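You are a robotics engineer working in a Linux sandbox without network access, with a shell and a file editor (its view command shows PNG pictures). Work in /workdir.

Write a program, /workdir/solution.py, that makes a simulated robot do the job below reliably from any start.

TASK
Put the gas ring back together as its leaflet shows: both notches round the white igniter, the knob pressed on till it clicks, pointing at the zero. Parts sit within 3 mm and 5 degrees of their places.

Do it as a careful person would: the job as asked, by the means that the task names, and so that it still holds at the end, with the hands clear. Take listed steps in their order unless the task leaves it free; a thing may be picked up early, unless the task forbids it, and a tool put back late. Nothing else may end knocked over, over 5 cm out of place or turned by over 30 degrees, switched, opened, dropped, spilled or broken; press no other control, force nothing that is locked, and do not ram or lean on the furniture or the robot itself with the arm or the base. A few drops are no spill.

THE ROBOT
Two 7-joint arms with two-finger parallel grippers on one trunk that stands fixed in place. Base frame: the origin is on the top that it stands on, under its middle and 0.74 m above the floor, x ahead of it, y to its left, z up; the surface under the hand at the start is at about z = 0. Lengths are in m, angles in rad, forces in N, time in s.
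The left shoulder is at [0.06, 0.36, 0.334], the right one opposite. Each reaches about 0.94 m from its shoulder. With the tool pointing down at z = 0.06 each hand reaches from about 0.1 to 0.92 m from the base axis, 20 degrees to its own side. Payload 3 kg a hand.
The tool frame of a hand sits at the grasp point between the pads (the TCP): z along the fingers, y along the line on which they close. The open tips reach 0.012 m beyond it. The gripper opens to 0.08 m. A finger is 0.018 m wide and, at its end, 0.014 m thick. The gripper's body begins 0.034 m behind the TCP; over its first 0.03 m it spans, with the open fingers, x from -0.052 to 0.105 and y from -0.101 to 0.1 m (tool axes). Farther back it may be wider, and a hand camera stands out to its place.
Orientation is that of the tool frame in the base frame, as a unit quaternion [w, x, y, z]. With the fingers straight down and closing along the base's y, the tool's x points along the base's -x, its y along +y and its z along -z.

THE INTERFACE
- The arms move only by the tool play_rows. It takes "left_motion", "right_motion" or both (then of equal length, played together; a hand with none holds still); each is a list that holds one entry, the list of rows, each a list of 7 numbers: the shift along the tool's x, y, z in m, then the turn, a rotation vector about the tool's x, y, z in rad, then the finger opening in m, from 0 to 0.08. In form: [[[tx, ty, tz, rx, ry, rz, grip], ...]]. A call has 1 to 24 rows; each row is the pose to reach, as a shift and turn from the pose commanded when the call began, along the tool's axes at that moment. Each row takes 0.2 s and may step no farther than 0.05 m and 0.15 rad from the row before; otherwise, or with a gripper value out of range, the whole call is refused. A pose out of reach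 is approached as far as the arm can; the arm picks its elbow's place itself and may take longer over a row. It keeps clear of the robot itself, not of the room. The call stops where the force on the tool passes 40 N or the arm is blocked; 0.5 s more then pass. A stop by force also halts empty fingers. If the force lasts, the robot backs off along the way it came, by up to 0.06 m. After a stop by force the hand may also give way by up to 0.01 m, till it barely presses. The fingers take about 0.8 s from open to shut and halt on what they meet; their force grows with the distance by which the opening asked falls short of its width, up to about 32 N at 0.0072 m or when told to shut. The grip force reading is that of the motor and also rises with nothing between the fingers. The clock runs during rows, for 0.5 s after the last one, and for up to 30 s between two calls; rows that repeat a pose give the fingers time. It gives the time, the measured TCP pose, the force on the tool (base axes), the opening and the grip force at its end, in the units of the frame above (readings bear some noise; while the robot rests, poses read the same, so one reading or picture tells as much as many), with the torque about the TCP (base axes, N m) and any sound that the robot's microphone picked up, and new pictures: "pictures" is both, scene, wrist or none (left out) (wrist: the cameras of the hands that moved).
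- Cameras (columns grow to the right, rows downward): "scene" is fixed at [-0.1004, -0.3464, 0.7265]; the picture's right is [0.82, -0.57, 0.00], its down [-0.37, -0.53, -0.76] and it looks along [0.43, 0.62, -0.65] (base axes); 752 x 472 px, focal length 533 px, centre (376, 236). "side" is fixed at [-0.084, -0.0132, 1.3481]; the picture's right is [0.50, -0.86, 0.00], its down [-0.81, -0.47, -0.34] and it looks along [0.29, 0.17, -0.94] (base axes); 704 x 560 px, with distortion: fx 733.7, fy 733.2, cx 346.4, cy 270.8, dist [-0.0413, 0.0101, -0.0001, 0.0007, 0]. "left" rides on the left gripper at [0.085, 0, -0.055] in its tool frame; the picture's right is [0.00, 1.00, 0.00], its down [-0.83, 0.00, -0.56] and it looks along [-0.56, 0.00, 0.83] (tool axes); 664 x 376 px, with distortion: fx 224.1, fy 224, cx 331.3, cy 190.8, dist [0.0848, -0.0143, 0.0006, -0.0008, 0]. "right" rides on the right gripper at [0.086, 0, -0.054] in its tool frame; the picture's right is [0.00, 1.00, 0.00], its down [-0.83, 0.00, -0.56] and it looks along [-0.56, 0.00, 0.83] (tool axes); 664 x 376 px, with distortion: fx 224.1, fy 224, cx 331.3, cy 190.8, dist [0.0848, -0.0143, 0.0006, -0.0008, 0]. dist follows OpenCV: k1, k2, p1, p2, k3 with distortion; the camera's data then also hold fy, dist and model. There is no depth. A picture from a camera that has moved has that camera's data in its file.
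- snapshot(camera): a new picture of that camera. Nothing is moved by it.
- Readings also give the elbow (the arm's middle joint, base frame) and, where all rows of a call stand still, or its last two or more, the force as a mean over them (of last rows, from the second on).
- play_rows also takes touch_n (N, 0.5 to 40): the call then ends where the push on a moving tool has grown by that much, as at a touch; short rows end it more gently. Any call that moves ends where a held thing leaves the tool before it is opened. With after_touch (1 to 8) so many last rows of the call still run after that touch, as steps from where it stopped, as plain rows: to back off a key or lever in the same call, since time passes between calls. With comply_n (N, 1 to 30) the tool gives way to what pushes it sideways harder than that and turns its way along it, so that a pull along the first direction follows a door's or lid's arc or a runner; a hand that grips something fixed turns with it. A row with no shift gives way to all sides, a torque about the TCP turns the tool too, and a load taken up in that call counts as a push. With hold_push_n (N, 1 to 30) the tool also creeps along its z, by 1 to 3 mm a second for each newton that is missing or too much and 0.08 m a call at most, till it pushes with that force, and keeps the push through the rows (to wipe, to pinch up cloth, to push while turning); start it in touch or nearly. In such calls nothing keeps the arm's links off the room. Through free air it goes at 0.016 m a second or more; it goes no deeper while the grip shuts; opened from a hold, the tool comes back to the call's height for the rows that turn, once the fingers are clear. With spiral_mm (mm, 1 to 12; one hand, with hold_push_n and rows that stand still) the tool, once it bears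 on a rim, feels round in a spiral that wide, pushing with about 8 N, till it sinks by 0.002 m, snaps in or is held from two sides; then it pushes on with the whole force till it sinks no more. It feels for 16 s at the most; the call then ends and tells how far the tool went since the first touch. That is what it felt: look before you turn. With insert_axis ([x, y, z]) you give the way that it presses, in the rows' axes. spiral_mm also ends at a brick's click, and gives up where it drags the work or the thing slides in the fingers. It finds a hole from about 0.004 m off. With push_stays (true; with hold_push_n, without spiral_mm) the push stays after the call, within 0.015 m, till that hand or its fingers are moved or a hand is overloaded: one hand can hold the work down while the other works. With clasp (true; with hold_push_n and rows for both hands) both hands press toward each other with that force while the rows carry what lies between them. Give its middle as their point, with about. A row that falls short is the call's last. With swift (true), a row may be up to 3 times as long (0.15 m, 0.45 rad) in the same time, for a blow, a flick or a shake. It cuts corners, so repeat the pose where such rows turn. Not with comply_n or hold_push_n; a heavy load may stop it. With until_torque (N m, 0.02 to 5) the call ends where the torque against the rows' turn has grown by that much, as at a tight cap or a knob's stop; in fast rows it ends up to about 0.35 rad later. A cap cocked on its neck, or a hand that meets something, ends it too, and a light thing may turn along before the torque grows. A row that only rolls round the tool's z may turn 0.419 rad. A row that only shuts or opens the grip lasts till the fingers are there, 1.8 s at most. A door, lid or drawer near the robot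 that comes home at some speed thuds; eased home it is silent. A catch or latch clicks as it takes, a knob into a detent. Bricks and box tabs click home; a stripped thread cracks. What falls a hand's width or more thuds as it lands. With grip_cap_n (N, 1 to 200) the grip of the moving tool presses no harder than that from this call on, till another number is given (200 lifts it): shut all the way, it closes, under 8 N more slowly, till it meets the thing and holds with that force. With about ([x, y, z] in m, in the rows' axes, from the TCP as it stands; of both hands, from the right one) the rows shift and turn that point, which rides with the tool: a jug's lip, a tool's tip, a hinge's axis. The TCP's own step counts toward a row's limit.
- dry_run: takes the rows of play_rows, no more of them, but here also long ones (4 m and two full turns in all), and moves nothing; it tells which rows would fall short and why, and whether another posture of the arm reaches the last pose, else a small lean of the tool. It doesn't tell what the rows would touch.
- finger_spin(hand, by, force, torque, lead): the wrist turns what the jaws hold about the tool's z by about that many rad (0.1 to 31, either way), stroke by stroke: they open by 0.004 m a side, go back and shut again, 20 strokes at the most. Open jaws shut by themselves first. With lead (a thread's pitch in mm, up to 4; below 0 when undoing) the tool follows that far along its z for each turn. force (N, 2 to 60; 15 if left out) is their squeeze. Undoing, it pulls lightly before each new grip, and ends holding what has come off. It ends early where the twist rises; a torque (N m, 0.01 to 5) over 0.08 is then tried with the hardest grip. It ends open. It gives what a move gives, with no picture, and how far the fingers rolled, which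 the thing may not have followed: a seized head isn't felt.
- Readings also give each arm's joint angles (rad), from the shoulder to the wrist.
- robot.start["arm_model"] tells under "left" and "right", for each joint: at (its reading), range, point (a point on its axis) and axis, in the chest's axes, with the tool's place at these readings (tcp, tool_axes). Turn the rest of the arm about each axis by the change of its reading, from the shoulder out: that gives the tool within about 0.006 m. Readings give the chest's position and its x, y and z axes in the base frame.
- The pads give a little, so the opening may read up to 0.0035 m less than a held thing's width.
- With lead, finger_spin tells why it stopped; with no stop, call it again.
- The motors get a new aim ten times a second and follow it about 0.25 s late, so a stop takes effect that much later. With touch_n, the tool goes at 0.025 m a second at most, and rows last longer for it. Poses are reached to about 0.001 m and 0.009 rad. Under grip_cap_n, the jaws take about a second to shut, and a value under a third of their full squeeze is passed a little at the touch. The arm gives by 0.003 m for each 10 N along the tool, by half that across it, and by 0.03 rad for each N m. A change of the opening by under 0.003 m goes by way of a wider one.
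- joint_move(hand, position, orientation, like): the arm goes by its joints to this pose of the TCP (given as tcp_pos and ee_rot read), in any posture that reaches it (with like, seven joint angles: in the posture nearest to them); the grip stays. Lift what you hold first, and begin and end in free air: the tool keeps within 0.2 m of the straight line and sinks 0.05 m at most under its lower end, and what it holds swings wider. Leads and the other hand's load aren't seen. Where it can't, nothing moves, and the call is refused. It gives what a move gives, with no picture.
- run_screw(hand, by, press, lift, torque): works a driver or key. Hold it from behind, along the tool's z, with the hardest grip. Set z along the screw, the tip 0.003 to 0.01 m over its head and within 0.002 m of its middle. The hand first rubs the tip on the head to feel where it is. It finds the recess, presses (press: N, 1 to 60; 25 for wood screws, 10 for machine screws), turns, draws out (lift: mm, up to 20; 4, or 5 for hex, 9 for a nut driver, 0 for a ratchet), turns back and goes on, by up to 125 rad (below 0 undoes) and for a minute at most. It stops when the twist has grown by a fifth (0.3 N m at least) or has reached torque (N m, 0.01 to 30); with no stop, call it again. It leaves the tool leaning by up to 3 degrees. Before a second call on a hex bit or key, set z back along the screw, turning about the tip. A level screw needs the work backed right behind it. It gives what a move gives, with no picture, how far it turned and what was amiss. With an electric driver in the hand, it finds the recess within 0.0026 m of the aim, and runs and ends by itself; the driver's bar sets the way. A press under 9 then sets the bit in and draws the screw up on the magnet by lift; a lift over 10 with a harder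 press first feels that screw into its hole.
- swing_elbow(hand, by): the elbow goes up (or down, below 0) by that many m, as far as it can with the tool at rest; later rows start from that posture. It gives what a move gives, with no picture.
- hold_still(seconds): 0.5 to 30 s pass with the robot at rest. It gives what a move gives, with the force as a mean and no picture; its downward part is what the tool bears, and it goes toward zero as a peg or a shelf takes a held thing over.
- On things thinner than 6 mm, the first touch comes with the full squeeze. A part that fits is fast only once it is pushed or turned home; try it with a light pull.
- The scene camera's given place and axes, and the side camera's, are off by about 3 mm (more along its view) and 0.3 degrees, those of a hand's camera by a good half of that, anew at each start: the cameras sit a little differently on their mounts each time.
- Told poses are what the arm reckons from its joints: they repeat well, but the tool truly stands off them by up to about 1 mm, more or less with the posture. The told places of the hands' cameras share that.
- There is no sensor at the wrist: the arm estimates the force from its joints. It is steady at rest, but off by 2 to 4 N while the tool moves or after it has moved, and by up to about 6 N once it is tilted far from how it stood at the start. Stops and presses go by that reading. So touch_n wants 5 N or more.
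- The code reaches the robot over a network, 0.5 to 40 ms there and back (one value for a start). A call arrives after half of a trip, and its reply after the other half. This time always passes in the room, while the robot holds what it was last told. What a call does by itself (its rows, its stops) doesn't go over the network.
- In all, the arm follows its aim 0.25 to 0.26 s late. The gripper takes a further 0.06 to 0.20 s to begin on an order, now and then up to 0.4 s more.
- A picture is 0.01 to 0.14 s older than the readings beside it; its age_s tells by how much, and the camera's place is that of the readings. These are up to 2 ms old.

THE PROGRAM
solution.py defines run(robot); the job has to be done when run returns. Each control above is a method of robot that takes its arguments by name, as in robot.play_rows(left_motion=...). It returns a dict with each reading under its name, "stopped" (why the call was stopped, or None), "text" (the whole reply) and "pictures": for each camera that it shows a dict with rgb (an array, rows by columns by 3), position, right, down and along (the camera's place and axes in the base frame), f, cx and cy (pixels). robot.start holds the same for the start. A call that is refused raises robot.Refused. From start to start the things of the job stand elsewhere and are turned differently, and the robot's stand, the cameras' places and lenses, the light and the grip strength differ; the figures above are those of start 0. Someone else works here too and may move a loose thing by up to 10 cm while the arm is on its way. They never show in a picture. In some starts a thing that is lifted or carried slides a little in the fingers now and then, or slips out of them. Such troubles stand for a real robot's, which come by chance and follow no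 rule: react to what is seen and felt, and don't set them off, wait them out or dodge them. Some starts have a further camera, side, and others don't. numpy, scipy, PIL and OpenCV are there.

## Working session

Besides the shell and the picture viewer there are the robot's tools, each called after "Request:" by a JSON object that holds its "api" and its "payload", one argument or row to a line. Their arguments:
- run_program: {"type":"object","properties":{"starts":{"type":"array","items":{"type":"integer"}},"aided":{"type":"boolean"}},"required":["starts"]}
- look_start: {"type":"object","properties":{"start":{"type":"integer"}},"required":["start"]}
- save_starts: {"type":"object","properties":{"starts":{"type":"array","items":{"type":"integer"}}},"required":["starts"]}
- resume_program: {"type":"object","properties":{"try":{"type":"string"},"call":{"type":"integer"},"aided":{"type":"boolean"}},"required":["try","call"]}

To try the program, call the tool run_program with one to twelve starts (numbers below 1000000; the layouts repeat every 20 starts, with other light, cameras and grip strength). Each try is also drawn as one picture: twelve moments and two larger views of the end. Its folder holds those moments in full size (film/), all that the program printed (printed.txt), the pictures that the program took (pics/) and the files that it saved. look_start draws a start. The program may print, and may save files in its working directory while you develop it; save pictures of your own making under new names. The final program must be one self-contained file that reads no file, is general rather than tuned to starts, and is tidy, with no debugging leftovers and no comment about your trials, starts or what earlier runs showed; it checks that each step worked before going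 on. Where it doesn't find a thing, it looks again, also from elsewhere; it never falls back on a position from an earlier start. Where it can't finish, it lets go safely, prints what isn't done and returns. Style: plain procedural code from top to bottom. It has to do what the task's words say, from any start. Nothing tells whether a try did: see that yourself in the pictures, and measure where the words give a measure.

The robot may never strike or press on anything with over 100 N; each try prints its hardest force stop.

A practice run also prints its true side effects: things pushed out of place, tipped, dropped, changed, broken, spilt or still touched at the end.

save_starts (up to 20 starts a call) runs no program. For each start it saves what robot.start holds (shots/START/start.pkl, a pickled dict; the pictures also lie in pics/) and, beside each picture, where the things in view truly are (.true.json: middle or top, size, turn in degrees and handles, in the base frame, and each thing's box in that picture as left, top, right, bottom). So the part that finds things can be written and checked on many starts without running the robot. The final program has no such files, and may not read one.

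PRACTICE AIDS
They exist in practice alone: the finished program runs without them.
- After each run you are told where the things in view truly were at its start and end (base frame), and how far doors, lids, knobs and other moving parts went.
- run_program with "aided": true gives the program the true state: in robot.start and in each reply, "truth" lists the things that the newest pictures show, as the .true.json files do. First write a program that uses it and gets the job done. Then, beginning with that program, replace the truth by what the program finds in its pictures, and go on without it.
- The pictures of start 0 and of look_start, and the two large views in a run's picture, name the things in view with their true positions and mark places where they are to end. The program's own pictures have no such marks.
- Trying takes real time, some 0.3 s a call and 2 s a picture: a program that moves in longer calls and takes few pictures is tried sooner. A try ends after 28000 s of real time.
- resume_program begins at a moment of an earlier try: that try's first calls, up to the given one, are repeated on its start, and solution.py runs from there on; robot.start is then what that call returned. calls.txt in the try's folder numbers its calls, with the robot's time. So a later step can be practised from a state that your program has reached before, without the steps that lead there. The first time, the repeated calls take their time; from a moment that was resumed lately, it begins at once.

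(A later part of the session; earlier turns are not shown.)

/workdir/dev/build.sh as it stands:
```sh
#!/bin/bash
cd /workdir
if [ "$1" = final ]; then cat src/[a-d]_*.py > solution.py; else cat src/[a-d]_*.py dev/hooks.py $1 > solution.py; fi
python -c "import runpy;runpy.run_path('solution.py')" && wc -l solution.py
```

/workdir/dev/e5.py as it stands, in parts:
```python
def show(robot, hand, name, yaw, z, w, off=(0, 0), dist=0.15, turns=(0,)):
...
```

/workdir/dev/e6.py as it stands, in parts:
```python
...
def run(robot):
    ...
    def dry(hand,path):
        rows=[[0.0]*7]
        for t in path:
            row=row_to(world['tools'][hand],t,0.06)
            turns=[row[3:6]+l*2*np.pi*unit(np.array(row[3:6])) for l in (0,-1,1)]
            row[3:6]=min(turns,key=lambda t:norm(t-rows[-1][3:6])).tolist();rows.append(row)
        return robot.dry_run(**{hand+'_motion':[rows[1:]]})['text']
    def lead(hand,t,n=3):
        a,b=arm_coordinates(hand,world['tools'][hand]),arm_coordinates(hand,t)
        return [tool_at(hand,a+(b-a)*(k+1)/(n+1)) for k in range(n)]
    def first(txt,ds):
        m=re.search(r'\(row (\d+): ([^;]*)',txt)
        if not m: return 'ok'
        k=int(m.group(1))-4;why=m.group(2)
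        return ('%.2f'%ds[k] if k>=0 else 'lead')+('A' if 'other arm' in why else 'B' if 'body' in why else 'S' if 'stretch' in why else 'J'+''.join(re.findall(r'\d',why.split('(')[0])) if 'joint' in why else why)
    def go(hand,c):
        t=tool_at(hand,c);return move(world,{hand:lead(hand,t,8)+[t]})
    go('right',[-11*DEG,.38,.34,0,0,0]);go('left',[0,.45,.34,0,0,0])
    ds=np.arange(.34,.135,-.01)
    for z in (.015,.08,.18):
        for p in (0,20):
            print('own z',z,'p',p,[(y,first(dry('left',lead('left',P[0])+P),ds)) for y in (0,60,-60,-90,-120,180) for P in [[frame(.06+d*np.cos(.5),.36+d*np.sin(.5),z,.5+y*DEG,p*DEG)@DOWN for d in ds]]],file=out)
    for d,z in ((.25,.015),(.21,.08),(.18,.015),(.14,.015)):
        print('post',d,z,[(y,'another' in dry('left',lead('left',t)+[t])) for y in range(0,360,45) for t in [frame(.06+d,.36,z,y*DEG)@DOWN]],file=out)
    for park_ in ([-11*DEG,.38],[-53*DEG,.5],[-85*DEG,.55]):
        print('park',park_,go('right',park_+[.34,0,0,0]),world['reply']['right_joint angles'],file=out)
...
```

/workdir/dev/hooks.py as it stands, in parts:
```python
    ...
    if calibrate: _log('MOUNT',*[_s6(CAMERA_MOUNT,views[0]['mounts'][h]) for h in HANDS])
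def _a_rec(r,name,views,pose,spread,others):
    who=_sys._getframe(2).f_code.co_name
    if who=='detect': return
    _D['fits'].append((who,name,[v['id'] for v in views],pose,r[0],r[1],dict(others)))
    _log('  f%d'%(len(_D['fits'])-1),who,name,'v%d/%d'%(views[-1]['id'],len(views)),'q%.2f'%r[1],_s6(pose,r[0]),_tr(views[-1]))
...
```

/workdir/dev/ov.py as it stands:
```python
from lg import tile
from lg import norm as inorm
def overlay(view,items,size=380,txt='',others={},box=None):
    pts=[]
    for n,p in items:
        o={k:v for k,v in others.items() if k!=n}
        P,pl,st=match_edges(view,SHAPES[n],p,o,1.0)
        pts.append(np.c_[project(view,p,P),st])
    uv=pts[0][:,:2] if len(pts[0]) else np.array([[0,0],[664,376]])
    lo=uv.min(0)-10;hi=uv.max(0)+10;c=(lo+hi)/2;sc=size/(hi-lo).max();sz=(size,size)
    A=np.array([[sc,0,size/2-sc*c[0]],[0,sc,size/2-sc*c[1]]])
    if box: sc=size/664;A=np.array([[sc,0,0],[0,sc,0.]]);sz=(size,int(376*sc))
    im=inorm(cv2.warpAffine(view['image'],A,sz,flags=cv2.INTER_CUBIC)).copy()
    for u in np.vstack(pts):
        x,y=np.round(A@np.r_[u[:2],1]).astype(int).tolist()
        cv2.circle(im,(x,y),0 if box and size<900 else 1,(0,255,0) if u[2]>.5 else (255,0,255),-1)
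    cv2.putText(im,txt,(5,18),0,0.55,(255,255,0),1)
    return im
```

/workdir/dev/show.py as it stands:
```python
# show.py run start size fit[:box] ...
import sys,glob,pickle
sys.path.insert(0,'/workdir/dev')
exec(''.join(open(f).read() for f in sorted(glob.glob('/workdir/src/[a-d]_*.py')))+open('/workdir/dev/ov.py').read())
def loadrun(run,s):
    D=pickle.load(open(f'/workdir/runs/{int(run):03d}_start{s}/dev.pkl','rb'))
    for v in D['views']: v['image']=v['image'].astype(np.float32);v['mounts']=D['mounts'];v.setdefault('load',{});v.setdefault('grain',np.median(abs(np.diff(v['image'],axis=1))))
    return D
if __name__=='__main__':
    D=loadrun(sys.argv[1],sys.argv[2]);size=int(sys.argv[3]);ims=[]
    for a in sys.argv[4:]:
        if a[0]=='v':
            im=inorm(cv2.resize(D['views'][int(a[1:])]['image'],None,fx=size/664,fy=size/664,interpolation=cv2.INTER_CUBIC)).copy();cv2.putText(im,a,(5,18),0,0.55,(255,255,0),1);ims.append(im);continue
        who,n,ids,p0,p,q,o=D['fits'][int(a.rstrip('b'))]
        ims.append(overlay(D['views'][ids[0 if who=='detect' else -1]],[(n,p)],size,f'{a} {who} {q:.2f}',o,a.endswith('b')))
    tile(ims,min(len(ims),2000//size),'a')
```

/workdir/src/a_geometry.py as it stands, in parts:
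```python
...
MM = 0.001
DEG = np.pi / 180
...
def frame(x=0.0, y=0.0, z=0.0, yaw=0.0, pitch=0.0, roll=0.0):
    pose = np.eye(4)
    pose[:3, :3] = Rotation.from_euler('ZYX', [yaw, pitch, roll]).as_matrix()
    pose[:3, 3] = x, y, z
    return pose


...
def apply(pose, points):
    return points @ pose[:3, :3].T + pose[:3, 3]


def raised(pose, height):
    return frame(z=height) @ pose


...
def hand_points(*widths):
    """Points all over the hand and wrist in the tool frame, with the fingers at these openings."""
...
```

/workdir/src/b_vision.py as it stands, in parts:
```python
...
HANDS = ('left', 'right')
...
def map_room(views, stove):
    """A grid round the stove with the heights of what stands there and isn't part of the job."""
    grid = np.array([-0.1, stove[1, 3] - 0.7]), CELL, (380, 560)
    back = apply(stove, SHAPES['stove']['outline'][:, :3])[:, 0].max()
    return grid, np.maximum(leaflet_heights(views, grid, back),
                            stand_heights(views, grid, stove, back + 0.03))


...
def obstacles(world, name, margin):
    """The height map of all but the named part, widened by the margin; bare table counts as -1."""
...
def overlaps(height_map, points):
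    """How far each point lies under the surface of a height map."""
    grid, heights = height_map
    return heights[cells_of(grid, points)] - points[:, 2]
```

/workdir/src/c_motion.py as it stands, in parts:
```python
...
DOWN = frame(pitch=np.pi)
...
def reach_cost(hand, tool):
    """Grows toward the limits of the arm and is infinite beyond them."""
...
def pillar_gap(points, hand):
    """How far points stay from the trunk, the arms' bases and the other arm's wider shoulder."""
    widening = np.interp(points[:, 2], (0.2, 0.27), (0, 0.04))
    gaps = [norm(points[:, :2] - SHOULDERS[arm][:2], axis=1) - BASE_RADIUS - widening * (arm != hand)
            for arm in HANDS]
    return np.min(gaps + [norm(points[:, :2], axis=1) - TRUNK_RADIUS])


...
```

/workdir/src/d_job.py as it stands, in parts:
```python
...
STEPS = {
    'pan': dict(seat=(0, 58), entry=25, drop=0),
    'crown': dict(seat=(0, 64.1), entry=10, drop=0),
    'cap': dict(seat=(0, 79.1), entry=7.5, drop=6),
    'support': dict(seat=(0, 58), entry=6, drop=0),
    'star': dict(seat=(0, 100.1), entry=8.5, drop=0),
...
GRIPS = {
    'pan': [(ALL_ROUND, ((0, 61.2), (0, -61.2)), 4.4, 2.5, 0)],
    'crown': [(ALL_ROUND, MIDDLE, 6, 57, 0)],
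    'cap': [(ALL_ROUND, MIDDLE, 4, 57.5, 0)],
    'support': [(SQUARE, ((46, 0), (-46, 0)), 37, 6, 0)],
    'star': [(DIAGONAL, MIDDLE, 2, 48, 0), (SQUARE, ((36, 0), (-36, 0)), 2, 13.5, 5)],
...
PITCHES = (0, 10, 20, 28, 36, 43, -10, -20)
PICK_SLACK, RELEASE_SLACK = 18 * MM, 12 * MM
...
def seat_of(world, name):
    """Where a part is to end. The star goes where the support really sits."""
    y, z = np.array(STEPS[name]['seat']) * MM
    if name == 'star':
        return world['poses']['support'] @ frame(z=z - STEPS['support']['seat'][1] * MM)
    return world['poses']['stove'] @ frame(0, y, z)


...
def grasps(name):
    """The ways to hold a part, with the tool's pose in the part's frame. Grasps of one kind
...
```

Request:
{"api": "run_program", "payload": {
  "starts": [1,4,6,7,8,9,10,12],
  "aided": true
}}

```text
start 1: the program ran to its end; ended at 125 s after 66 calls; force stops 0; side effects: ring dish is still touched; picture: runs/013_start1/film.png
truly, at the start (base frame, m): drip pan middle [0.272, -0.242, 0.007], turned 162.0 degrees; burner crown middle [0.365, 0.112, 0.011], turned -5.0 degrees; burner cap middle [0.585, 0.252, 0.007], turned 110.0 degrees; pan support middle [0.215, 0.161, 0.025], turned 92.0 degrees; coffee pot star middle [0.436, -0.215, 0.006], turned 130.0 degrees; knob collar middle [0.199, -0.365, 0.004], turned -8.0 degrees; gas knob middle [0.405, -0.341, 0.011], turned -109.0 degrees; gas ring leaflet middle [0.622, -0.036, 0.133], turned -90.0 degrees; tall peg middle [0.414, -0.487, 0.062], turned 90.0 degrees; short peg middle [0.414, -0.443, 0.041], turned 90.0 degrees; tall peg middle [0.37, -0.443, 0.062], turned 90.0 degrees; short peg middle [0.37, -0.487, 0.041], turned 90.0 degrees; short peg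 middle [0.326, -0.443, 0.041], turned 90.0 degrees; short peg middle [0.326, -0.487, 0.041], turned 90.0 degrees; tall peg middle [0.282, -0.443, 0.062], turned 90.0 degrees; tall peg middle [0.282, -0.487, 0.062], turned 90.0 degrees
truly, at the end (base frame, m): drip pan middle [0.361, -0.04, 0.128], turned -90.0 degrees; burner crown middle [0.365, 0.112, 0.011], turned -5.0 degrees; burner cap middle [0.585, 0.252, 0.007], turned 110.0 degrees; pan support middle [0.215, 0.161, 0.025], turned 92.0 degrees; coffee pot star middle [0.436, -0.215, 0.006], turned 130.0 degrees; knob collar middle [0.199, -0.365, 0.004], turned -8.0 degrees; gas knob middle [0.405, -0.341, 0.011], turned -109.0 degrees; gas ring middle [0.346, -0.04, 0.042], turned -90.0 degrees; gas ring leaflet middle [0.622, -0.036, 0.133], turned -90.0 degrees; peg rail middle [0.401, -0.7, 0.009], turned 90.0 degrees; tall peg middle [0.414, -0.487, 0.062], turned 90.0 degrees; drip slab middle [0.281, -0.7, 0.013], turned -90.0 degrees; peg rail middle [0.463, -0.7, 0.009], turned 90.0 degrees; tall peg middle [0.282, -0.487, 0.062], turned 90.0 degrees; short peg middle [0.37, -0.487, 0.041], turned 90.0 degrees; short peg middle [0.326, -0.487, 0.041], turned 90.0 degrees
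EXC

start 4: the program ran to its end; ended at 130 s after 66 calls; force stops 0; side effects: ring dish is still touched; picture: runs/013_start4/film.png
truly, at the start (base frame, m): drip pan middle [0.226, -0.191, 0.007], turned 22.0 degrees; burner crown middle [0.455, 0.305, 0.011], turned -117.0 degrees; burner cap middle [0.479, 0.21, 0.007], turned 9.0 degrees; pan support middle [0.251, 0.244, 0.025], turned 46.0 degrees; coffee pot star middle [0.397, -0.174, 0.006], turned 133.0 degrees; knob collar middle [0.487, -0.356, 0.004], turned 19.0 degrees; gas knob middle [0.557, -0.365, 0.011], turned 110.0 degrees; gas ring leaflet middle [0.626, -0.035, 0.133], turned -91.0 degrees; tall peg middle [0.414, -0.437, 0.062], turned 90.0 degrees; short peg middle [0.414, -0.393, 0.041], turned 90.0 degrees; tall peg middle [0.37, -0.393, 0.062], turned 90.0 degrees; short peg middle [0.37, -0.437, 0.041], turned 90.0 degrees; short peg middle [0.326, -0.393, 0.041], turned 90.0 degrees; short peg middle [0.326, -0.437, 0.041], turned 90.0 degrees; tall peg middle [0.282, -0.393, 0.062], turned 90.0 degrees; tall peg middle [0.282, -0.437, 0.062], turned 90.0 degrees
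truly, at the end (base frame, m): drip pan middle [0.363, 0.009, 0.129], turned -90.0 degrees; burner crown middle [0.455, 0.305, 0.011], turned -117.0 degrees; burner cap middle [0.479, 0.21, 0.007], turned 9.0 degrees; pan support middle [0.251, 0.244, 0.025], turned 46.0 degrees; coffee pot star middle [0.397, -0.174, 0.006], turned 133.0 degrees; knob collar middle [0.487, -0.356, 0.004], turned 19.0 degrees; gas knob middle [0.557, -0.365, 0.011], turned 110.0 degrees; gas ring middle [0.346, 0.01, 0.042], turned -90.0 degrees; gas ring leaflet middle [0.626, -0.035, 0.133], turned -91.0 degrees; peg rail middle [0.401, -0.65, 0.009], turned 90.0 degrees; tall peg middle [0.414, -0.437, 0.062], turned 90.0 degrees; tall peg middle [0.282, -0.437, 0.062], turned 90.0 degrees; drip slab middle [0.281, -0.65, 0.013], turned -90.0 degrees; peg rail middle [0.463, -0.65, 0.009], turned 90.0 degrees; short peg middle [0.37, -0.437, 0.041], turned 90.0 degrees; short peg middle [0.326, -0.437, 0.041], turned 90.0 degrees
EXC

start 6: the program ran to its end; ended at 124 s after 65 calls; force stops 0; side effects: ring dish is still touched; picture: runs/013_start6/film.png
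truly, at the start (base frame, m): drip pan middle [0.13, -0.204, 0.007], turned -129.0 degrees; burner crown middle [0.411, 0.203, 0.011], turned -28.0 degrees; burner cap middle [0.43, 0.3, 0.007], turned -119.0 degrees; pan support middle [0.248, 0.245, 0.025], turned 22.0 degrees; coffee pot star middle [0.368, -0.165, 0.006], turned 145.0 degrees; knob collar middle [0.426, -0.371, 0.004], turned -50.0 degrees; gas knob middle [0.413, -0.28, 0.011], turned -165.0 degrees; gas ring leaflet middle [0.58, 0.01, 0.133], turned -90.0 degrees; tall peg middle [0.364, -0.437, 0.062], turned 90.0 degrees; short peg middle [0.364, -0.393, 0.041], turned 90.0 degrees; tall peg middle [0.32, -0.393, 0.062], turned 90.0 degrees; saucer rack leaflet middle [0.58, -0.65, 0.133], turned -90.0 degrees; short peg middle [0.32, -0.437, 0.041], turned 90.0 degrees; short peg middle [0.276, -0.393, 0.041], turned 90.0 degrees; short peg middle [0.276, -0.437, 0.041], turned 90.0 degrees; peg holder middle [0.276, -0.415, 0.011], turned -90.0 degrees
truly, at the end (base frame, m): drip pan middle [0.311, 0.01, 0.128], turned -90.0 degrees; burner crown middle [0.411, 0.203, 0.011], turned -28.0 degrees; burner cap middle [0.43, 0.3, 0.007], turned -119.0 degrees; pan support middle [0.248, 0.245, 0.025], turned 22.0 degrees; coffee pot star middle [0.368, -0.165, 0.006], turned 145.0 degrees; knob collar middle [0.426, -0.371, 0.004], turned -50.0 degrees; gas knob middle [0.413, -0.28, 0.011], turned -165.0 degrees; gas ring middle [0.296, 0.01, 0.042], turned -90.0 degrees; tall peg middle [0.364, -0.437, 0.062], turned 90.0 degrees; gas ring leaflet middle [0.58, 0.01, 0.133], turned -90.0 degrees; short peg middle [0.32, -0.437, 0.041], turned 90.0 degrees; tall peg middle [0.32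, -0.393, 0.062], turned 90.0 degrees; saucer rack leaflet middle [0.58, -0.65, 0.133], turned -90.0 degrees; short peg middle [0.276, -0.437, 0.041], turned 90.0 degrees; tall peg middle [0.232, -0.437, 0.062], turned 90.0 degrees; short peg middle [0.364, -0.393, 0.041], turned 90.0 degrees
EXC

start 7: the program ran to its end; ended at 151 s after 85 calls; force stops 0; side effects: ring dish is still touched; picture: runs/013_start7/film.png
truly, at the start (base frame, m): drip pan middle [0.251, -0.18, 0.007], turned -6.0 degrees; burner crown middle [0.364, 0.241, 0.011], turned -32.0 degrees; burner cap middle [0.48, 0.307, 0.007], turned 91.0 degrees; pan support middle [0.217, 0.266, 0.025], turned -98.0 degrees; coffee pot star middle [0.413, -0.178, 0.006], turned 123.0 degrees; knob collar middle [0.383, -0.3, 0.004], turned -58.0 degrees; gas knob middle [0.482, -0.406, 0.011], turned 166.0 degrees; gas ring leaflet middle [0.63, -0.03, 0.133], turned -89.0 degrees; tall peg middle [0.414, -0.437, 0.062], turned 90.0 degrees; short peg middle [0.414, -0.393, 0.041], turned 90.0 degrees; tall peg middle [0.37, -0.393, 0.062], turned 90.0 degrees; gas ring middle [0.346, 0.01, 0.042], turned -90.0 degrees; short peg middle [0.37, -0.437, 0.041], turned 90.0 degrees; short peg middle [0.326, -0.393, 0.041], turned 90.0 degrees; short peg middle [0.326, -0.437, 0.041], turned 90.0 degrees; tall peg middle [0.282, -0.393, 0.062], turned 90.0 degrees
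truly, at the end (base frame, m): drip pan middle [0.361, 0.011, 0.129], turned -90.0 degrees; burner crown middle [0.364, 0.241, 0.011], turned -32.0 degrees; burner cap middle [0.48, 0.307, 0.007], turned 91.0 degrees; pan support middle [0.217, 0.266, 0.025], turned -98.0 degrees; coffee pot star middle [0.413, -0.178, 0.006], turned 123.0 degrees; knob collar middle [0.383, -0.3, 0.004], turned -58.0 degrees; gas knob middle [0.482, -0.406, 0.011], turned 166.0 degrees; gas ring middle [0.346, 0.01, 0.042], turned -90.0 degrees; gas ring leaflet middle [0.63, -0.03, 0.133], turned -89.0 degrees; tall peg middle [0.414, -0.437, 0.062], turned 90.0 degrees; peg rail middle [0.401, -0.65, 0.009], turned 90.0 degrees; tall peg middle [0.282, -0.437, 0.062], turned 90.0 degrees; short peg middle [0.37, -0.437, 0.041], turned 90.0 degrees; short peg middle [0.326, -0.437, 0.041], turned 90.0 degrees; drip slab middle [0.281, -0.65, 0.013], turned -90.0 degrees; peg rail middle [0.463, -0.65, 0.009], turned 90.0 degrees
EXC

start 8: the program ran to its end; ended at 134 s after 71 calls; force stops 0; side effects: ring dish is still touched; picture: runs/013_start8/film.png
truly, at the start (base frame, m): drip pan middle [0.203, 0.073, 0.007], turned -85.0 degrees; burner crown middle [0.441, 0.513, 0.011], turned -13.0 degrees; burner cap middle [0.422, 0.611, 0.007], turned -1.0 degrees; pan support middle [0.236, 0.567, 0.025], turned 91.0 degrees; coffee pot star middle [0.389, 0.143, 0.006], turned 107.0 degrees; knob collar middle [0.27, 0.194, 0.004], turned -103.0 degrees; gas knob middle [0.479, 0.036, 0.011], turned -56.0 degrees; tall peg middle [0.414, -0.087, 0.062], turned 90.0 degrees; short peg middle [0.414, -0.043, 0.041], turned 90.0 degrees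; tall peg middle [0.37, -0.043, 0.062], turned 90.0 degrees; short peg middle [0.37, -0.087, 0.041], turned 90.0 degrees; gas ring middle [0.346, 0.36, 0.042], turned -90.0 degrees; saucer rack leaflet middle [0.63, -0.3, 0.133], turned -90.0 degrees; toy pail middle [0.436, 0.75, 0.017], turned 120.0 degrees; short peg middle [0.326, -0.043, 0.041], turned 90.0 degrees; short peg middle [0.326, -0.087, 0.041], turned 90.0 degrees
truly, at the end (base frame, m): drip pan middle [0.363, 0.36, 0.13], turned -89.0 degrees; burner crown middle [0.441, 0.513, 0.011], turned -13.0 degrees; burner cap middle [0.422, 0.611, 0.007], turned -1.0 degrees; pan support middle [0.236, 0.567, 0.025], turned 91.0 degrees; coffee pot star middle [0.389, 0.143, 0.006], turned 107.0 degrees; knob collar middle [0.27, 0.194, 0.004], turned -103.0 degrees; gas knob middle [0.479, 0.036, 0.011], turned -56.0 degrees; gas ring middle [0.346, 0.36, 0.042], turned -90.0 degrees; gas ring leaflet middle [0.633, 0.366, 0.133], turned -91.0 degrees; saucer rack leaflet middle [0.63, -0.3, 0.133], turned -90.0 degrees; peg rail middle [0.401, -0.3, 0.009], turned 90.0 degrees; peg rail middle [0.463, -0.3, 0.009], turned 90.0 degrees; drip slab middle [0.281, -0.3, 0.013], turned -90.0 degrees; tall peg middle [0.37, -0.043, 0.062], turned 90.0 degrees; short peg middle [0.414, -0.043, 0.041], turned 90.0 degrees; short peg middle [0.326, -0.043, 0.041], turned 90.0 degrees
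EXC

start 9: the program ran to its end; ended at 136 s after 67 calls; force stops 0; side effects: ring dish is still touched; picture: runs/013_start9/film.png
truly, at the start (base frame, m): drip pan middle [0.235, -0.272, 0.007], turned 67.0 degrees; burner crown middle [0.413, 0.123, 0.011], turned -27.0 degrees; burner cap middle [0.443, 0.265, 0.007], turned -147.0 degrees; pan support middle [0.14, 0.169, 0.025], turned 176.0 degrees; coffee pot star middle [0.404, -0.227, 0.006], turned 117.0 degrees; knob collar middle [0.549, -0.378, 0.004], turned -170.0 degrees; gas knob middle [0.392, -0.361, 0.011], turned -85.0 degrees; gas ring leaflet middle [0.638, -0.06, 0.133], turned -90.0 degrees; tall peg middle [0.37, -0.443, 0.062], turned 90.0 degrees; tall peg middle [0.414, -0.487, 0.062], turned 90.0 degrees; short peg middle [0.414, -0.443, 0.041], turned 90.0 degrees; tall peg middle [0.282, -0.443, 0.062], turned 90.0 degrees; short peg middle [0.37, -0.487, 0.041], turned 90.0 degrees; short peg middle [0.326, -0.443, 0.041], turned 90.0 degrees; tall peg middle [0.282, -0.487, 0.062], turned 90.0 degrees; short peg middle [0.326, -0.487, 0.041], turned 90.0 degrees
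truly, at the end (base frame, m): drip pan middle [0.363, -0.041, 0.129], turned -92.0 degrees; burner crown middle [0.413, 0.123, 0.011], turned -27.0 degrees; burner cap middle [0.443, 0.265, 0.007], turned -147.0 degrees; pan support middle [0.14, 0.169, 0.025], turned 176.0 degrees; coffee pot star middle [0.404, -0.227, 0.006], turned 117.0 degrees; knob collar middle [0.549, -0.378, 0.004], turned -170.0 degrees; gas knob middle [0.392, -0.361, 0.011], turned -85.0 degrees; gas ring middle [0.346, -0.04, 0.042], turned -90.0 degrees; gas ring leaflet middle [0.638, -0.06, 0.133], turned -90.0 degrees; tall peg middle [0.414, -0.487, 0.062], turned 90.0 degrees; tall peg middle [0.282, -0.487, 0.062], turned 90.0 degrees; peg rail middle [0.401, -0.7, 0.009], turned 90.0 degrees; short peg middle [0.37, -0.487, 0.041], turned 90.0 degrees; short peg middle [0.326, -0.487, 0.041], turned 90.0 degrees; drip slab middle [0.281, -0.7, 0.013], turned -90.0 degrees; tall peg middle [0.37, -0.443, 0.062], turned 90.0 degrees
EXC

start 10: the program ran to its end; ended at 127 s after 65 calls; force stops 0; side effects: ring dish is still touched; picture: runs/013_start10/film.png
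truly, at the start (base frame, m): drip pan middle [0.206, -0.257, 0.007], turned -104.0 degrees; burner crown middle [0.459, 0.11, 0.011], turned -98.0 degrees; burner cap middle [0.483, 0.28, 0.007], turned 85.0 degrees; pan support middle [0.292, 0.163, 0.025], turned -91.0 degrees; coffee pot star middle [0.415, -0.244, 0.006], turned -149.0 degrees; knob collar middle [0.59, -0.378, 0.004], turned 37.0 degrees; gas knob middle [0.246, -0.373, 0.011], turned 10.0 degrees; tall peg middle [0.414, -0.487, 0.062], turned 90.0 degrees; tall peg middle [0.37, -0.443, 0.062], turned 90.0 degrees; short peg middle [0.414, -0.443, 0.041], turned 90.0 degrees; short peg middle [0.37, -0.487, 0.041], turned 90.0 degrees; short peg middle [0.326, -0.487, 0.041], turned 90.0 degrees; gas ring leaflet middle [0.623, -0.002, 0.133], turned -92.0 degrees; short peg middle [0.326, -0.443, 0.041], turned 90.0 degrees; tall peg middle [0.282, -0.487, 0.062], turned 90.0 degrees; tall peg middle [0.282, -0.443, 0.062], turned 90.0 degrees
truly, at the end (base frame, m): drip pan middle [0.362, -0.041, 0.13], turned -90.0 degrees; burner crown middle [0.459, 0.11, 0.011], turned -98.0 degrees; burner cap middle [0.483, 0.28, 0.007], turned 85.0 degrees; pan support middle [0.292, 0.163, 0.025], turned -91.0 degrees; coffee pot star middle [0.415, -0.244, 0.006], turned -149.0 degrees; knob collar middle [0.59, -0.378, 0.004], turned 37.0 degrees; gas knob middle [0.246, -0.373, 0.011], turned 10.0 degrees; gas ring middle [0.346, -0.04, 0.042], turned -90.0 degrees; gas ring leaflet middle [0.623, -0.002, 0.133], turned -92.0 degrees; tall peg middle [0.414, -0.487, 0.062], turned 90.0 degrees; tall peg middle [0.282, -0.487, 0.062], turned 90.0 degrees; short peg middle [0.37, -0.487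, 0.041], turned 90.0 degrees; peg rail middle [0.401, -0.7, 0.009], turned 90.0 degrees; short peg middle [0.326, -0.487, 0.041], turned 90.0 degrees; tall peg middle [0.37, -0.443, 0.062], turned 90.0 degrees; drip slab middle [0.281, -0.7, 0.013], turned -90.0 degrees
EXC

start 12: the program ran to its end; ended at 125 s after 66 calls; force stops 0; side effects: ring dish is still touched; picture: runs/013_start12/film.png
truly, at the start (base frame, m): drip pan middle [0.291, -0.227, 0.007], turned 173.0 degrees; burner crown middle [0.461, 0.268, 0.011], turned 13.0 degrees; burner cap middle [0.45, 0.147, 0.007], turned -135.0 degrees; pan support middle [0.223, 0.196, 0.025], turned 180.0 degrees; coffee pot star middle [0.445, -0.222, 0.006], turned 129.0 degrees; knob collar middle [0.628, -0.344, 0.004], turned 133.0 degrees; gas knob middle [0.474, -0.375, 0.011], turned 15.0 degrees; gas ring leaflet middle [0.635, -0.084, 0.133], turned -89.0 degrees; gas ring middle [0.346, -0.04, 0.042], turned -90.0 degrees; tall peg middle [0.414, -0.487, 0.062], turned 90.0 degrees; tall peg middle [0.37, -0.443, 0.062], turned 90.0 degrees; short peg middle [0.414, -0.443, 0.041], turned 90.0 degrees; short peg middle [0.37, -0.487, 0.041], turned 90.0 degrees; short peg middle [0.326, -0.443, 0.041], turned 90.0 degrees; tall peg middle [0.282, -0.443, 0.062], turned 90.0 degrees; short peg middle [0.326, -0.487, 0.041], turned 90.0 degrees
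truly, at the end (base frame, m): drip pan middle [0.361, -0.038, 0.129], turned -90.0 degrees; burner crown middle [0.461, 0.268, 0.011], turned 13.0 degrees; burner cap middle [0.45, 0.147, 0.007], turned -135.0 degrees; pan support middle [0.223, 0.196, 0.025], turned 180.0 degrees; coffee pot star middle [0.445, -0.222, 0.006], turned 129.0 degrees; knob collar middle [0.628, -0.344, 0.004], turned 133.0 degrees; gas knob middle [0.474, -0.375, 0.011], turned 15.0 degrees; gas ring middle [0.346, -0.04, 0.042], turned -90.0 degrees; gas ring leaflet middle [0.635, -0.084, 0.133], turned -89.0 degrees; peg rail middle [0.401, -0.7, 0.009], turned 90.0 degrees; tall peg middle [0.414, -0.487, 0.062], turned 90.0 degrees; tall peg middle [0.282, -0.487, 0.062], turned 90.0 degrees; drip slab middle [0.281, -0.7, 0.013], turned -90.0 degrees; short peg middle [0.37, -0.487, 0.041], turned 90.0 degrees; peg rail middle [0.463, -0.7, 0.009], turned 90.0 degrees; short peg middle [0.326, -0.487, 0.041], turned 90.0 degrees
EXC
```

```bash
cd /workdir && grep -A40 EXC runs/013_start1/log.txt | tail -6; python dev/sum.py 13 7 | cut -c1-400 | head -3
```

```text
  File "solution.py", line 1469, in g
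    r=f(*a,**k);after(r,*a,**k);return r
                ~~~~~^^^^^^^^^^
TypeError: _a_rec() takes 6 positional arguments but 7 were given

  125 END cpu 26
===== 013_start7
 sto.89 sup.94 pan.72 sta.76 cap.96 cro.68 col.89 kno.94 | L c51 p0 yaw165 $0.8 NOPICK pan.73 SEARCH pan True T([0.158, -0.192] y-6.0 t0 z0.0) | L c72 p0 yaw-75 $1.1 EXC Traceback (most recent call last): "solution.py", line 1518, in run y: _run(_Spy(robot)) ~~~~^^^^^^^^^^^^^ "solution.py", line 1430, in run not fit_part(world, name): ~~~~~~~~^^^^^^^^^^^^^ "solution.py", line 1514, in fit_part ['n
```

```bash
cd /workdir && sed -i 's/def _a_rec(r,name,views,pose,spread,others):/def _a_rec(r,name,views,pose,spread,others,*a):/' dev/hooks.py && dev/build.sh
```

```text
1524 solution.py
```

Request:
{"api": "run_program", "payload": {
  "starts": [1],
  "aided": true
}}

```text
start 1: the program ran to its end; ended at 390 s after 244 calls; force stops 0; side effects: none; picture: runs/014_start1/film.png
truly, at the start (base frame, m): drip pan middle [0.272, -0.242, 0.007], turned 162.0 degrees; burner crown middle [0.365, 0.112, 0.011], turned -5.0 degrees; burner cap middle [0.585, 0.252, 0.007], turned 110.0 degrees; pan support middle [0.215, 0.161, 0.025], turned 92.0 degrees; coffee pot star middle [0.436, -0.215, 0.006], turned 130.0 degrees; knob collar middle [0.199, -0.365, 0.004], turned -8.0 degrees; gas knob middle [0.405, -0.341, 0.011], turned -109.0 degrees; gas ring leaflet middle [0.622, -0.036, 0.133], turned -90.0 degrees; tall peg middle [0.414, -0.487, 0.062], turned 90.0 degrees; short peg middle [0.414, -0.443, 0.041], turned 90.0 degrees; tall peg middle [0.37, -0.443, 0.062], turned 90.0 degrees; short peg middle [0.37, -0.487, 0.041], turned 90.0 degrees; short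 peg middle [0.326, -0.443, 0.041], turned 90.0 degrees; short peg middle [0.326, -0.487, 0.041], turned 90.0 degrees; tall peg middle [0.282, -0.443, 0.062], turned 90.0 degrees; tall peg middle [0.282, -0.487, 0.062], turned 90.0 degrees
truly, at the end (base frame, m): drip pan middle [0.362, -0.041, 0.065], turned -91.0 degrees; burner crown middle [0.362, -0.041, 0.075], turned -90.0 degrees; burner cap middle [0.362, -0.041, 0.086], turned 125.0 degrees; pan support middle [0.362, -0.04, 0.083], turned 90.0 degrees; coffee pot star middle [0.362, -0.04, 0.106], turned 91.0 degrees; knob collar middle [0.199, -0.365, 0.004], turned -8.0 degrees; gas knob middle [0.405, -0.341, 0.011], turned -109.0 degrees; tall peg middle [0.414, -0.487, 0.062], turned 90.0 degrees; tall peg middle [0.37, -0.443, 0.062], turned 90.0 degrees; short peg middle [0.414, -0.443, 0.041], turned 90.0 degrees; short peg middle [0.37, -0.487, 0.041], turned 90.0 degrees; short peg middle [0.326, -0.443, 0.041], turned 90.0 degrees; tall peg middle [0.282, -0.443, 0.062], turned 90.0 degrees; short peg middle [0.326, -0.487, 0.041], turned 90.0 degrees; tall peg middle [0.282, -0.487, 0.062], turned 90.0 degrees; roof knob middle [0.426, 0.41, 0.009], turned 90.0 degrees
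Not fitted: collar, knob
```

```bash
cd /workdir && python dev/sum.py 14 | cut -c1-600
```

```text
===== 014_start1
pan  sto.84 sup.90 pan.67 sta.72 cap.93 cro.81 col.85 kno.87 | L c51 p0 yaw-15 $0.8 n5 e(-0.2 -0.2 0.4 y-90 t0) go(0.5 0.3 -0.2|0.0 -0.3 -0.1) q0.74 
crown  | R c86 p28 yaw30 $8.5 n5 e(-0.2 0.1 -1.0 y-90 t0) go(0.8 -0.4 -0.7|-0.5 -0.2 -0.2) q0.73 
cap  | L c121 p0 yaw-75 $2.2 n5 e(0.3 -0.3 -0.2 y125 t0) go(0.6 0.2 0.1|-0.0 0.1 -0.2) q0.75 
support  | R c155 p0 yaw90 $0.6 NOPICK sup.95 SEARCH support True T([0.148, 0.169] y90.0 t0 z0.0) | R c174 p0 yaw90 $0.7 n5 e(0.0 0.2 -0.3 y90 t0) go(-0.2 0.2 -0.6|0.3 -0.0 -0.0) q0.75 
star  | L c208 p10 yaw-135 $3.7 n5 e(0.9 0.5 -0.3 y90 t0) go(0.2 0.2 -0.1|0.3 -0.2 -0.1) q0.73 
collar  D23B D23B |PLAN collar None FAILED
 390 END cpu 36
```

```bash
cd /workdir && grep DRY runs/014_start1/log.txt | cut -c1-200; grep -n "DONE star" -B3 runs/014_start1/log.txt | cut -c1-100; tail -12 runs/014_start1/calls.txt; cat > dev/t9.py <<'E'
import sys,time;sys.path.insert(0,'/workdir/dev')
from show import *
import show
D=loadrun(sys.argv[1],sys.argv[2]);name=sys.argv[3];F=D['fits'];sv=[f for f in F if f[0]=='survey'];P={'stove':sv[-1][4]}
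for f in F:
    if f[0]=='detect': P.setdefault(f[1],f[4])
w={'poses':P,'on table':dict(P),'done':[],'mishaps':[],'room':map_room([D['views'][i] for i in sv[0][2]],P['stove'])}
for n in STEPS:
    if n==name: break
    P[n]=seat_of(w,n)
pose=frame(*P[name][:3,3]);show.PITCHES=tuple(range(-20,61,5));T=range(-180,180,5);GRIPS[name]=[(T,*GRIPS[name][0][1:])]
maps=[obstacles(w,name,m*MM) for m in (0,2.5,5,7.5,10)];R={}
for g,(t,p) in zip(grasps(name),itertools.product(T,show.PITCHES)):
    tool=pose@g['tool'];pts=hand_points(g['width'],g['width']+PICK_SLACK);c=apply(tool,pts)
    k=sum(overlaps(m,c).max()<0 for m in maps)*(c[pts[:,2]<-.01,2].min()>.003)
    R[t,p]=[k]+[(pillar_gap(c,h),reach_cost(h,tool)) for h in HANDS]
print('    ',''.join('%-9d'%t for t in T[::9]))
for p in show.PITCHES: print('%4d'%p,''.join(str(R[t,p][0]) if R[t,p][0] else '.' for t in T))
for i in (1,2):
  for p in show.PITCHES[4:]: print('%4d'%p,''.join(('.' if R[t,p][i][0]<-.025 else '-' if R[t,p][i][0]<0 else '+') if R[t,p][i][1]<99 else ' ' for t in T))
E
python dev/t9.py 14 1 collar
```

```text
  374 DRY left hand would fall short: row 23, 24 (row 23: the arm would meet the robot's body; short by 0.048 m and 0.122 rad; another posture of the arm reaches the last pose)
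  384 DRY right hand would fall short: row 23, 24 (row 23: the arm would meet the robot's body; short by 0.01 m and 0.017 rad; another posture of the arm reaches the last pose)
194-  370   f140 sight_stove stove v83/2 q0.90 [-0.59 0.36 0.03|0.02 -0.02 0.03]  
195-  370   f141 is_seated star v83/2 q0.73 [0.21 0.17 -0.08|-0.12 -0.20 0.28]  
196-  370 LETGO star True (0.2 0.2 -0.1|0.3 -0.2 -0.1)
197:  370 DONE star True
233 366.8 s play_rows
234 368.1 s play_rows
235 368.1 s snapshot
236 369.9 s play_rows
237 369.9 s snapshot
238 373.9 s play_rows
239 374.1 s dry_run
240 379.0 s play_rows
241 383.7 s play_rows
242 384.0 s dry_run
243 388.9 s play_rows
244 390.2 s play_rows
     -180     -135     -90      -45      0        45       90       135      
 -20 ...........2555555555555555555555555553.................................
 -15 ............355555555555555555555555552.................................
 -10 .............3555555555555555555555553................1.................
  -5 .............145555555555555555555553................151................
   0 1.............25555555555555555555531.............255551...........14553
   5 3................155555555555542.................1455551...........15555
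  10 53................1233333432421..................3555551...........25555
  15 552.................1.11111.....................35555551..........145555
  20 553............................................255555552..........255555
  25 5551...........................................355555552.........2455555
  30 5553..........................................14555555532233333234555555
  35 55541.........................................35555555555555555555555555
  40 55553........................................145555555555555555555555555
  45 555541.......................................255555555555555555555555555
  50 ........................................................................
  55 ........................................................................
  60 ........................................................................
   0 ............................................        ....................
   5 ............................................        ....................
  10 ............................................        ....................
  15 ..........................--................        ....................
  20 ..............             -................-       ....................
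  25 ...........                    .............-       ....................
  30 .........                       ...........--       ....................
  35 ........                         ------------       ....................
  40 .......                           ------------       ...................
  45 ......                             +++-------+       ...................
  50 ......                             +++++++++++       ...................
  55 .....                               ++++++++++       ...................
  60 .....                               ++++++++++       ...................
   0                                                                         
   5                                                                         
  10                                                                         
  15                                                                         
  20                                                                         
  25                                                                         
  30                                                                         
  35                                ----------                               
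  40                            ------------------                           
  45                          ++-------++++-------++                         
  50                        --++++++++++++++++++++++--                       
  55                       --++++++++++++++++++++++++--                      
  60                      ---++++++++++++++++++++++++---.                    
```

```bash
cd /workdir && python - <<'E'
s=open('dev/e6.py').read()
s=s[:s.index("    go('right',[-11*DEG")]+'''    def probe(hand,x,y,yaws,pitches):
        for p in pitches:
            o=[]
            for yaw in yaws:
                t=frame(x,y,.016,yaw*DEG,p*DEG)@DOWN;a=.8*DEG*yaw
                sh=lambda d,z:frame(d*np.cos(a),d*np.sin(a),z)@t
                P=[sh(.12,.15),sh(.12,.04),sh(.08,.04),sh(.04,.04),sh(.02,.04),sh(0,.04),sh(0,.02),t,sh(0,.06),sh(0,.1),sh(0,.15),sh(0,.2)]
                o.append('%d:%s'%(yaw,first(dry(hand,lead(hand,raised(P[0],.1))+P),range(12)).replace('.00','')))
            print(hand,p,*o,file=out)
    go('right',[-11*DEG,.38,.34,0,0,0]);go('left',[0,.45,.34,0,0,0])
    probe('right',.199,-.365,(-30,-15,0,45,52,60,68,75,90),(10,20,28,36,43))
    for pk in ([-53*DEG,.5],[-85*DEG,.55]):
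        go('right',pk+[.34,0,0,0])
        go('left',[-50*DEG,.55,.34,0,0,0])
        probe('left',.199,-.365,(-45,-30,-15,0,45,52,60,68,75,90),(10,15,20,28,36,43))
    out.close()
'''
open('dev/e8.py','w').write(s)
E
dev/build.sh dev/e8.py
```

```text
1562 solution.py
```

Request:
{"api": "run_program", "payload": {
  "starts": [1],
  "aided": true
}}

```text
start 1: the program ran to its end; ended at 18 s after 171 calls; force stops 0; side effects: none; picture: runs/015_start1/film.png
truly, at the start (base frame, m): drip pan middle [0.272, -0.242, 0.007], turned 162.0 degrees; burner crown middle [0.365, 0.112, 0.011], turned -5.0 degrees; burner cap middle [0.585, 0.252, 0.007], turned 110.0 degrees; pan support middle [0.215, 0.161, 0.025], turned 92.0 degrees; coffee pot star middle [0.436, -0.215, 0.006], turned 130.0 degrees; knob collar middle [0.199, -0.365, 0.004], turned -8.0 degrees; gas knob middle [0.405, -0.341, 0.011], turned -109.0 degrees; gas ring leaflet middle [0.622, -0.036, 0.133], turned -90.0 degrees; tall peg middle [0.414, -0.487, 0.062], turned 90.0 degrees; short peg middle [0.414, -0.443, 0.041], turned 90.0 degrees; tall peg middle [0.37, -0.443, 0.062], turned 90.0 degrees; short peg middle [0.37, -0.487, 0.041], turned 90.0 degrees; short peg middle [0.326, -0.443, 0.041], turned 90.0 degrees; short peg middle [0.326, -0.487, 0.041], turned 90.0 degrees; tall peg middle [0.282, -0.443, 0.062], turned 90.0 degrees; tall peg middle [0.282, -0.487, 0.062], turned 90.0 degrees
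truly, at the end (base frame, m): drip pan middle [0.272, -0.242, 0.007], turned 162.0 degrees; burner crown middle [0.365, 0.112, 0.011], turned -5.0 degrees; burner cap middle [0.585, 0.252, 0.007], turned 110.0 degrees; pan support middle [0.215, 0.161, 0.025], turned 92.0 degrees; coffee pot star middle [0.436, -0.215, 0.006], turned 130.0 degrees; knob collar middle [0.199, -0.365, 0.004], turned -8.0 degrees; gas knob middle [0.405, -0.341, 0.011], turned -109.0 degrees; gas ring middle [0.346, -0.04, 0.042], turned -90.0 degrees; gas ring leaflet middle [0.622, -0.036, 0.133], turned -90.0 degrees; drip slab middle [0.281, -0.7, 0.013], turned -90.0 degrees
```

```bash
cd /workdir && cat runs/015_start1/probe.txt
```

```text
right 10 -30:3J4 -15:3J4 0:3B 45:2J4 52:2J4 60:2J4 68:1J24 75:0J24 90:0B
right 20 -30:3B -15:4J4 0:4J4 45:3J4 52:3J4 60:3J4 68:3J4 75:2J4 90:1J24
right 28 -30:4B -15:4B 0:4B 45:5J24 52:4J4 60:3J4 68:3J4 75:3J4 90:2J4
right 36 -30:5J4 -15:5J4 0:5J4 45:5B 52:5B 60:4B 68:4B 75:3J4 90:3B
right 43 -30:6B -15:6B 0:ok 45:5J4 52:5B 60:5J4 68:4B 75:3B 90:3B
left 10 -45:0S -30:0S -15:0S 0:3A 45:3A 52:3A 60:2A 68:3B 75:3B 90:2B
left 15 -45:leadS -30:0S -15:0S 0:3A 45:4A 52:3A 60:3A 68:3B 75:3B 90:2B
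left 20 -45:leadS -30:leadS -15:0S 0:4B 45:5A 52:3A 60:3A 68:3B 75:3B 90:2B
left 28 -45:leadS -30:leadS -15:0S 0:0S 45:5B 52:5B 60:3A 68:3A 75:3B 90:2B
left 36 -45:leadS -30:leadS -15:leadS 0:0S 45:5A 52:4A 60:4A 68:4B 75:3B 90:3B
left 43 -45:leadS -30:leadS -15:leadS 0:0S 45:5B 52:5B 60:5A 68:4B 75:3B 90:3B
left 10 -45:0S -30:0S -15:0S 0:3A 45:3A 52:2A 60:0A 68:3B 75:3B 90:2B
left 15 -45:leadS -30:0S -15:0S 0:3B 45:3A 52:3A 60:3A 68:3B 75:3B 90:2B
left 20 -45:leadS -30:leadS -15:0S 0:4B 45:4A 52:4A 60:3A 68:3B 75:3B 90:2B
left 28 -45:leadS -30:leadS -15:0S 0:0S 45:5B 52:5B 60:4B 68:3A 75:3B 90:2B
left 36 -45:leadS -30:leadS -15:leadS 0:0S 45:5B 52:5B 60:4B 68:4B 75:3B 90:3B
left 43 -45:leadS -30:leadS -15:leadS 0:0S 45:5A 52:5A 60:4A 68:3A 75:3B 90:3B
```

```bash
cd /workdir && dev/build.sh
```

```text
1524 solution.py
```

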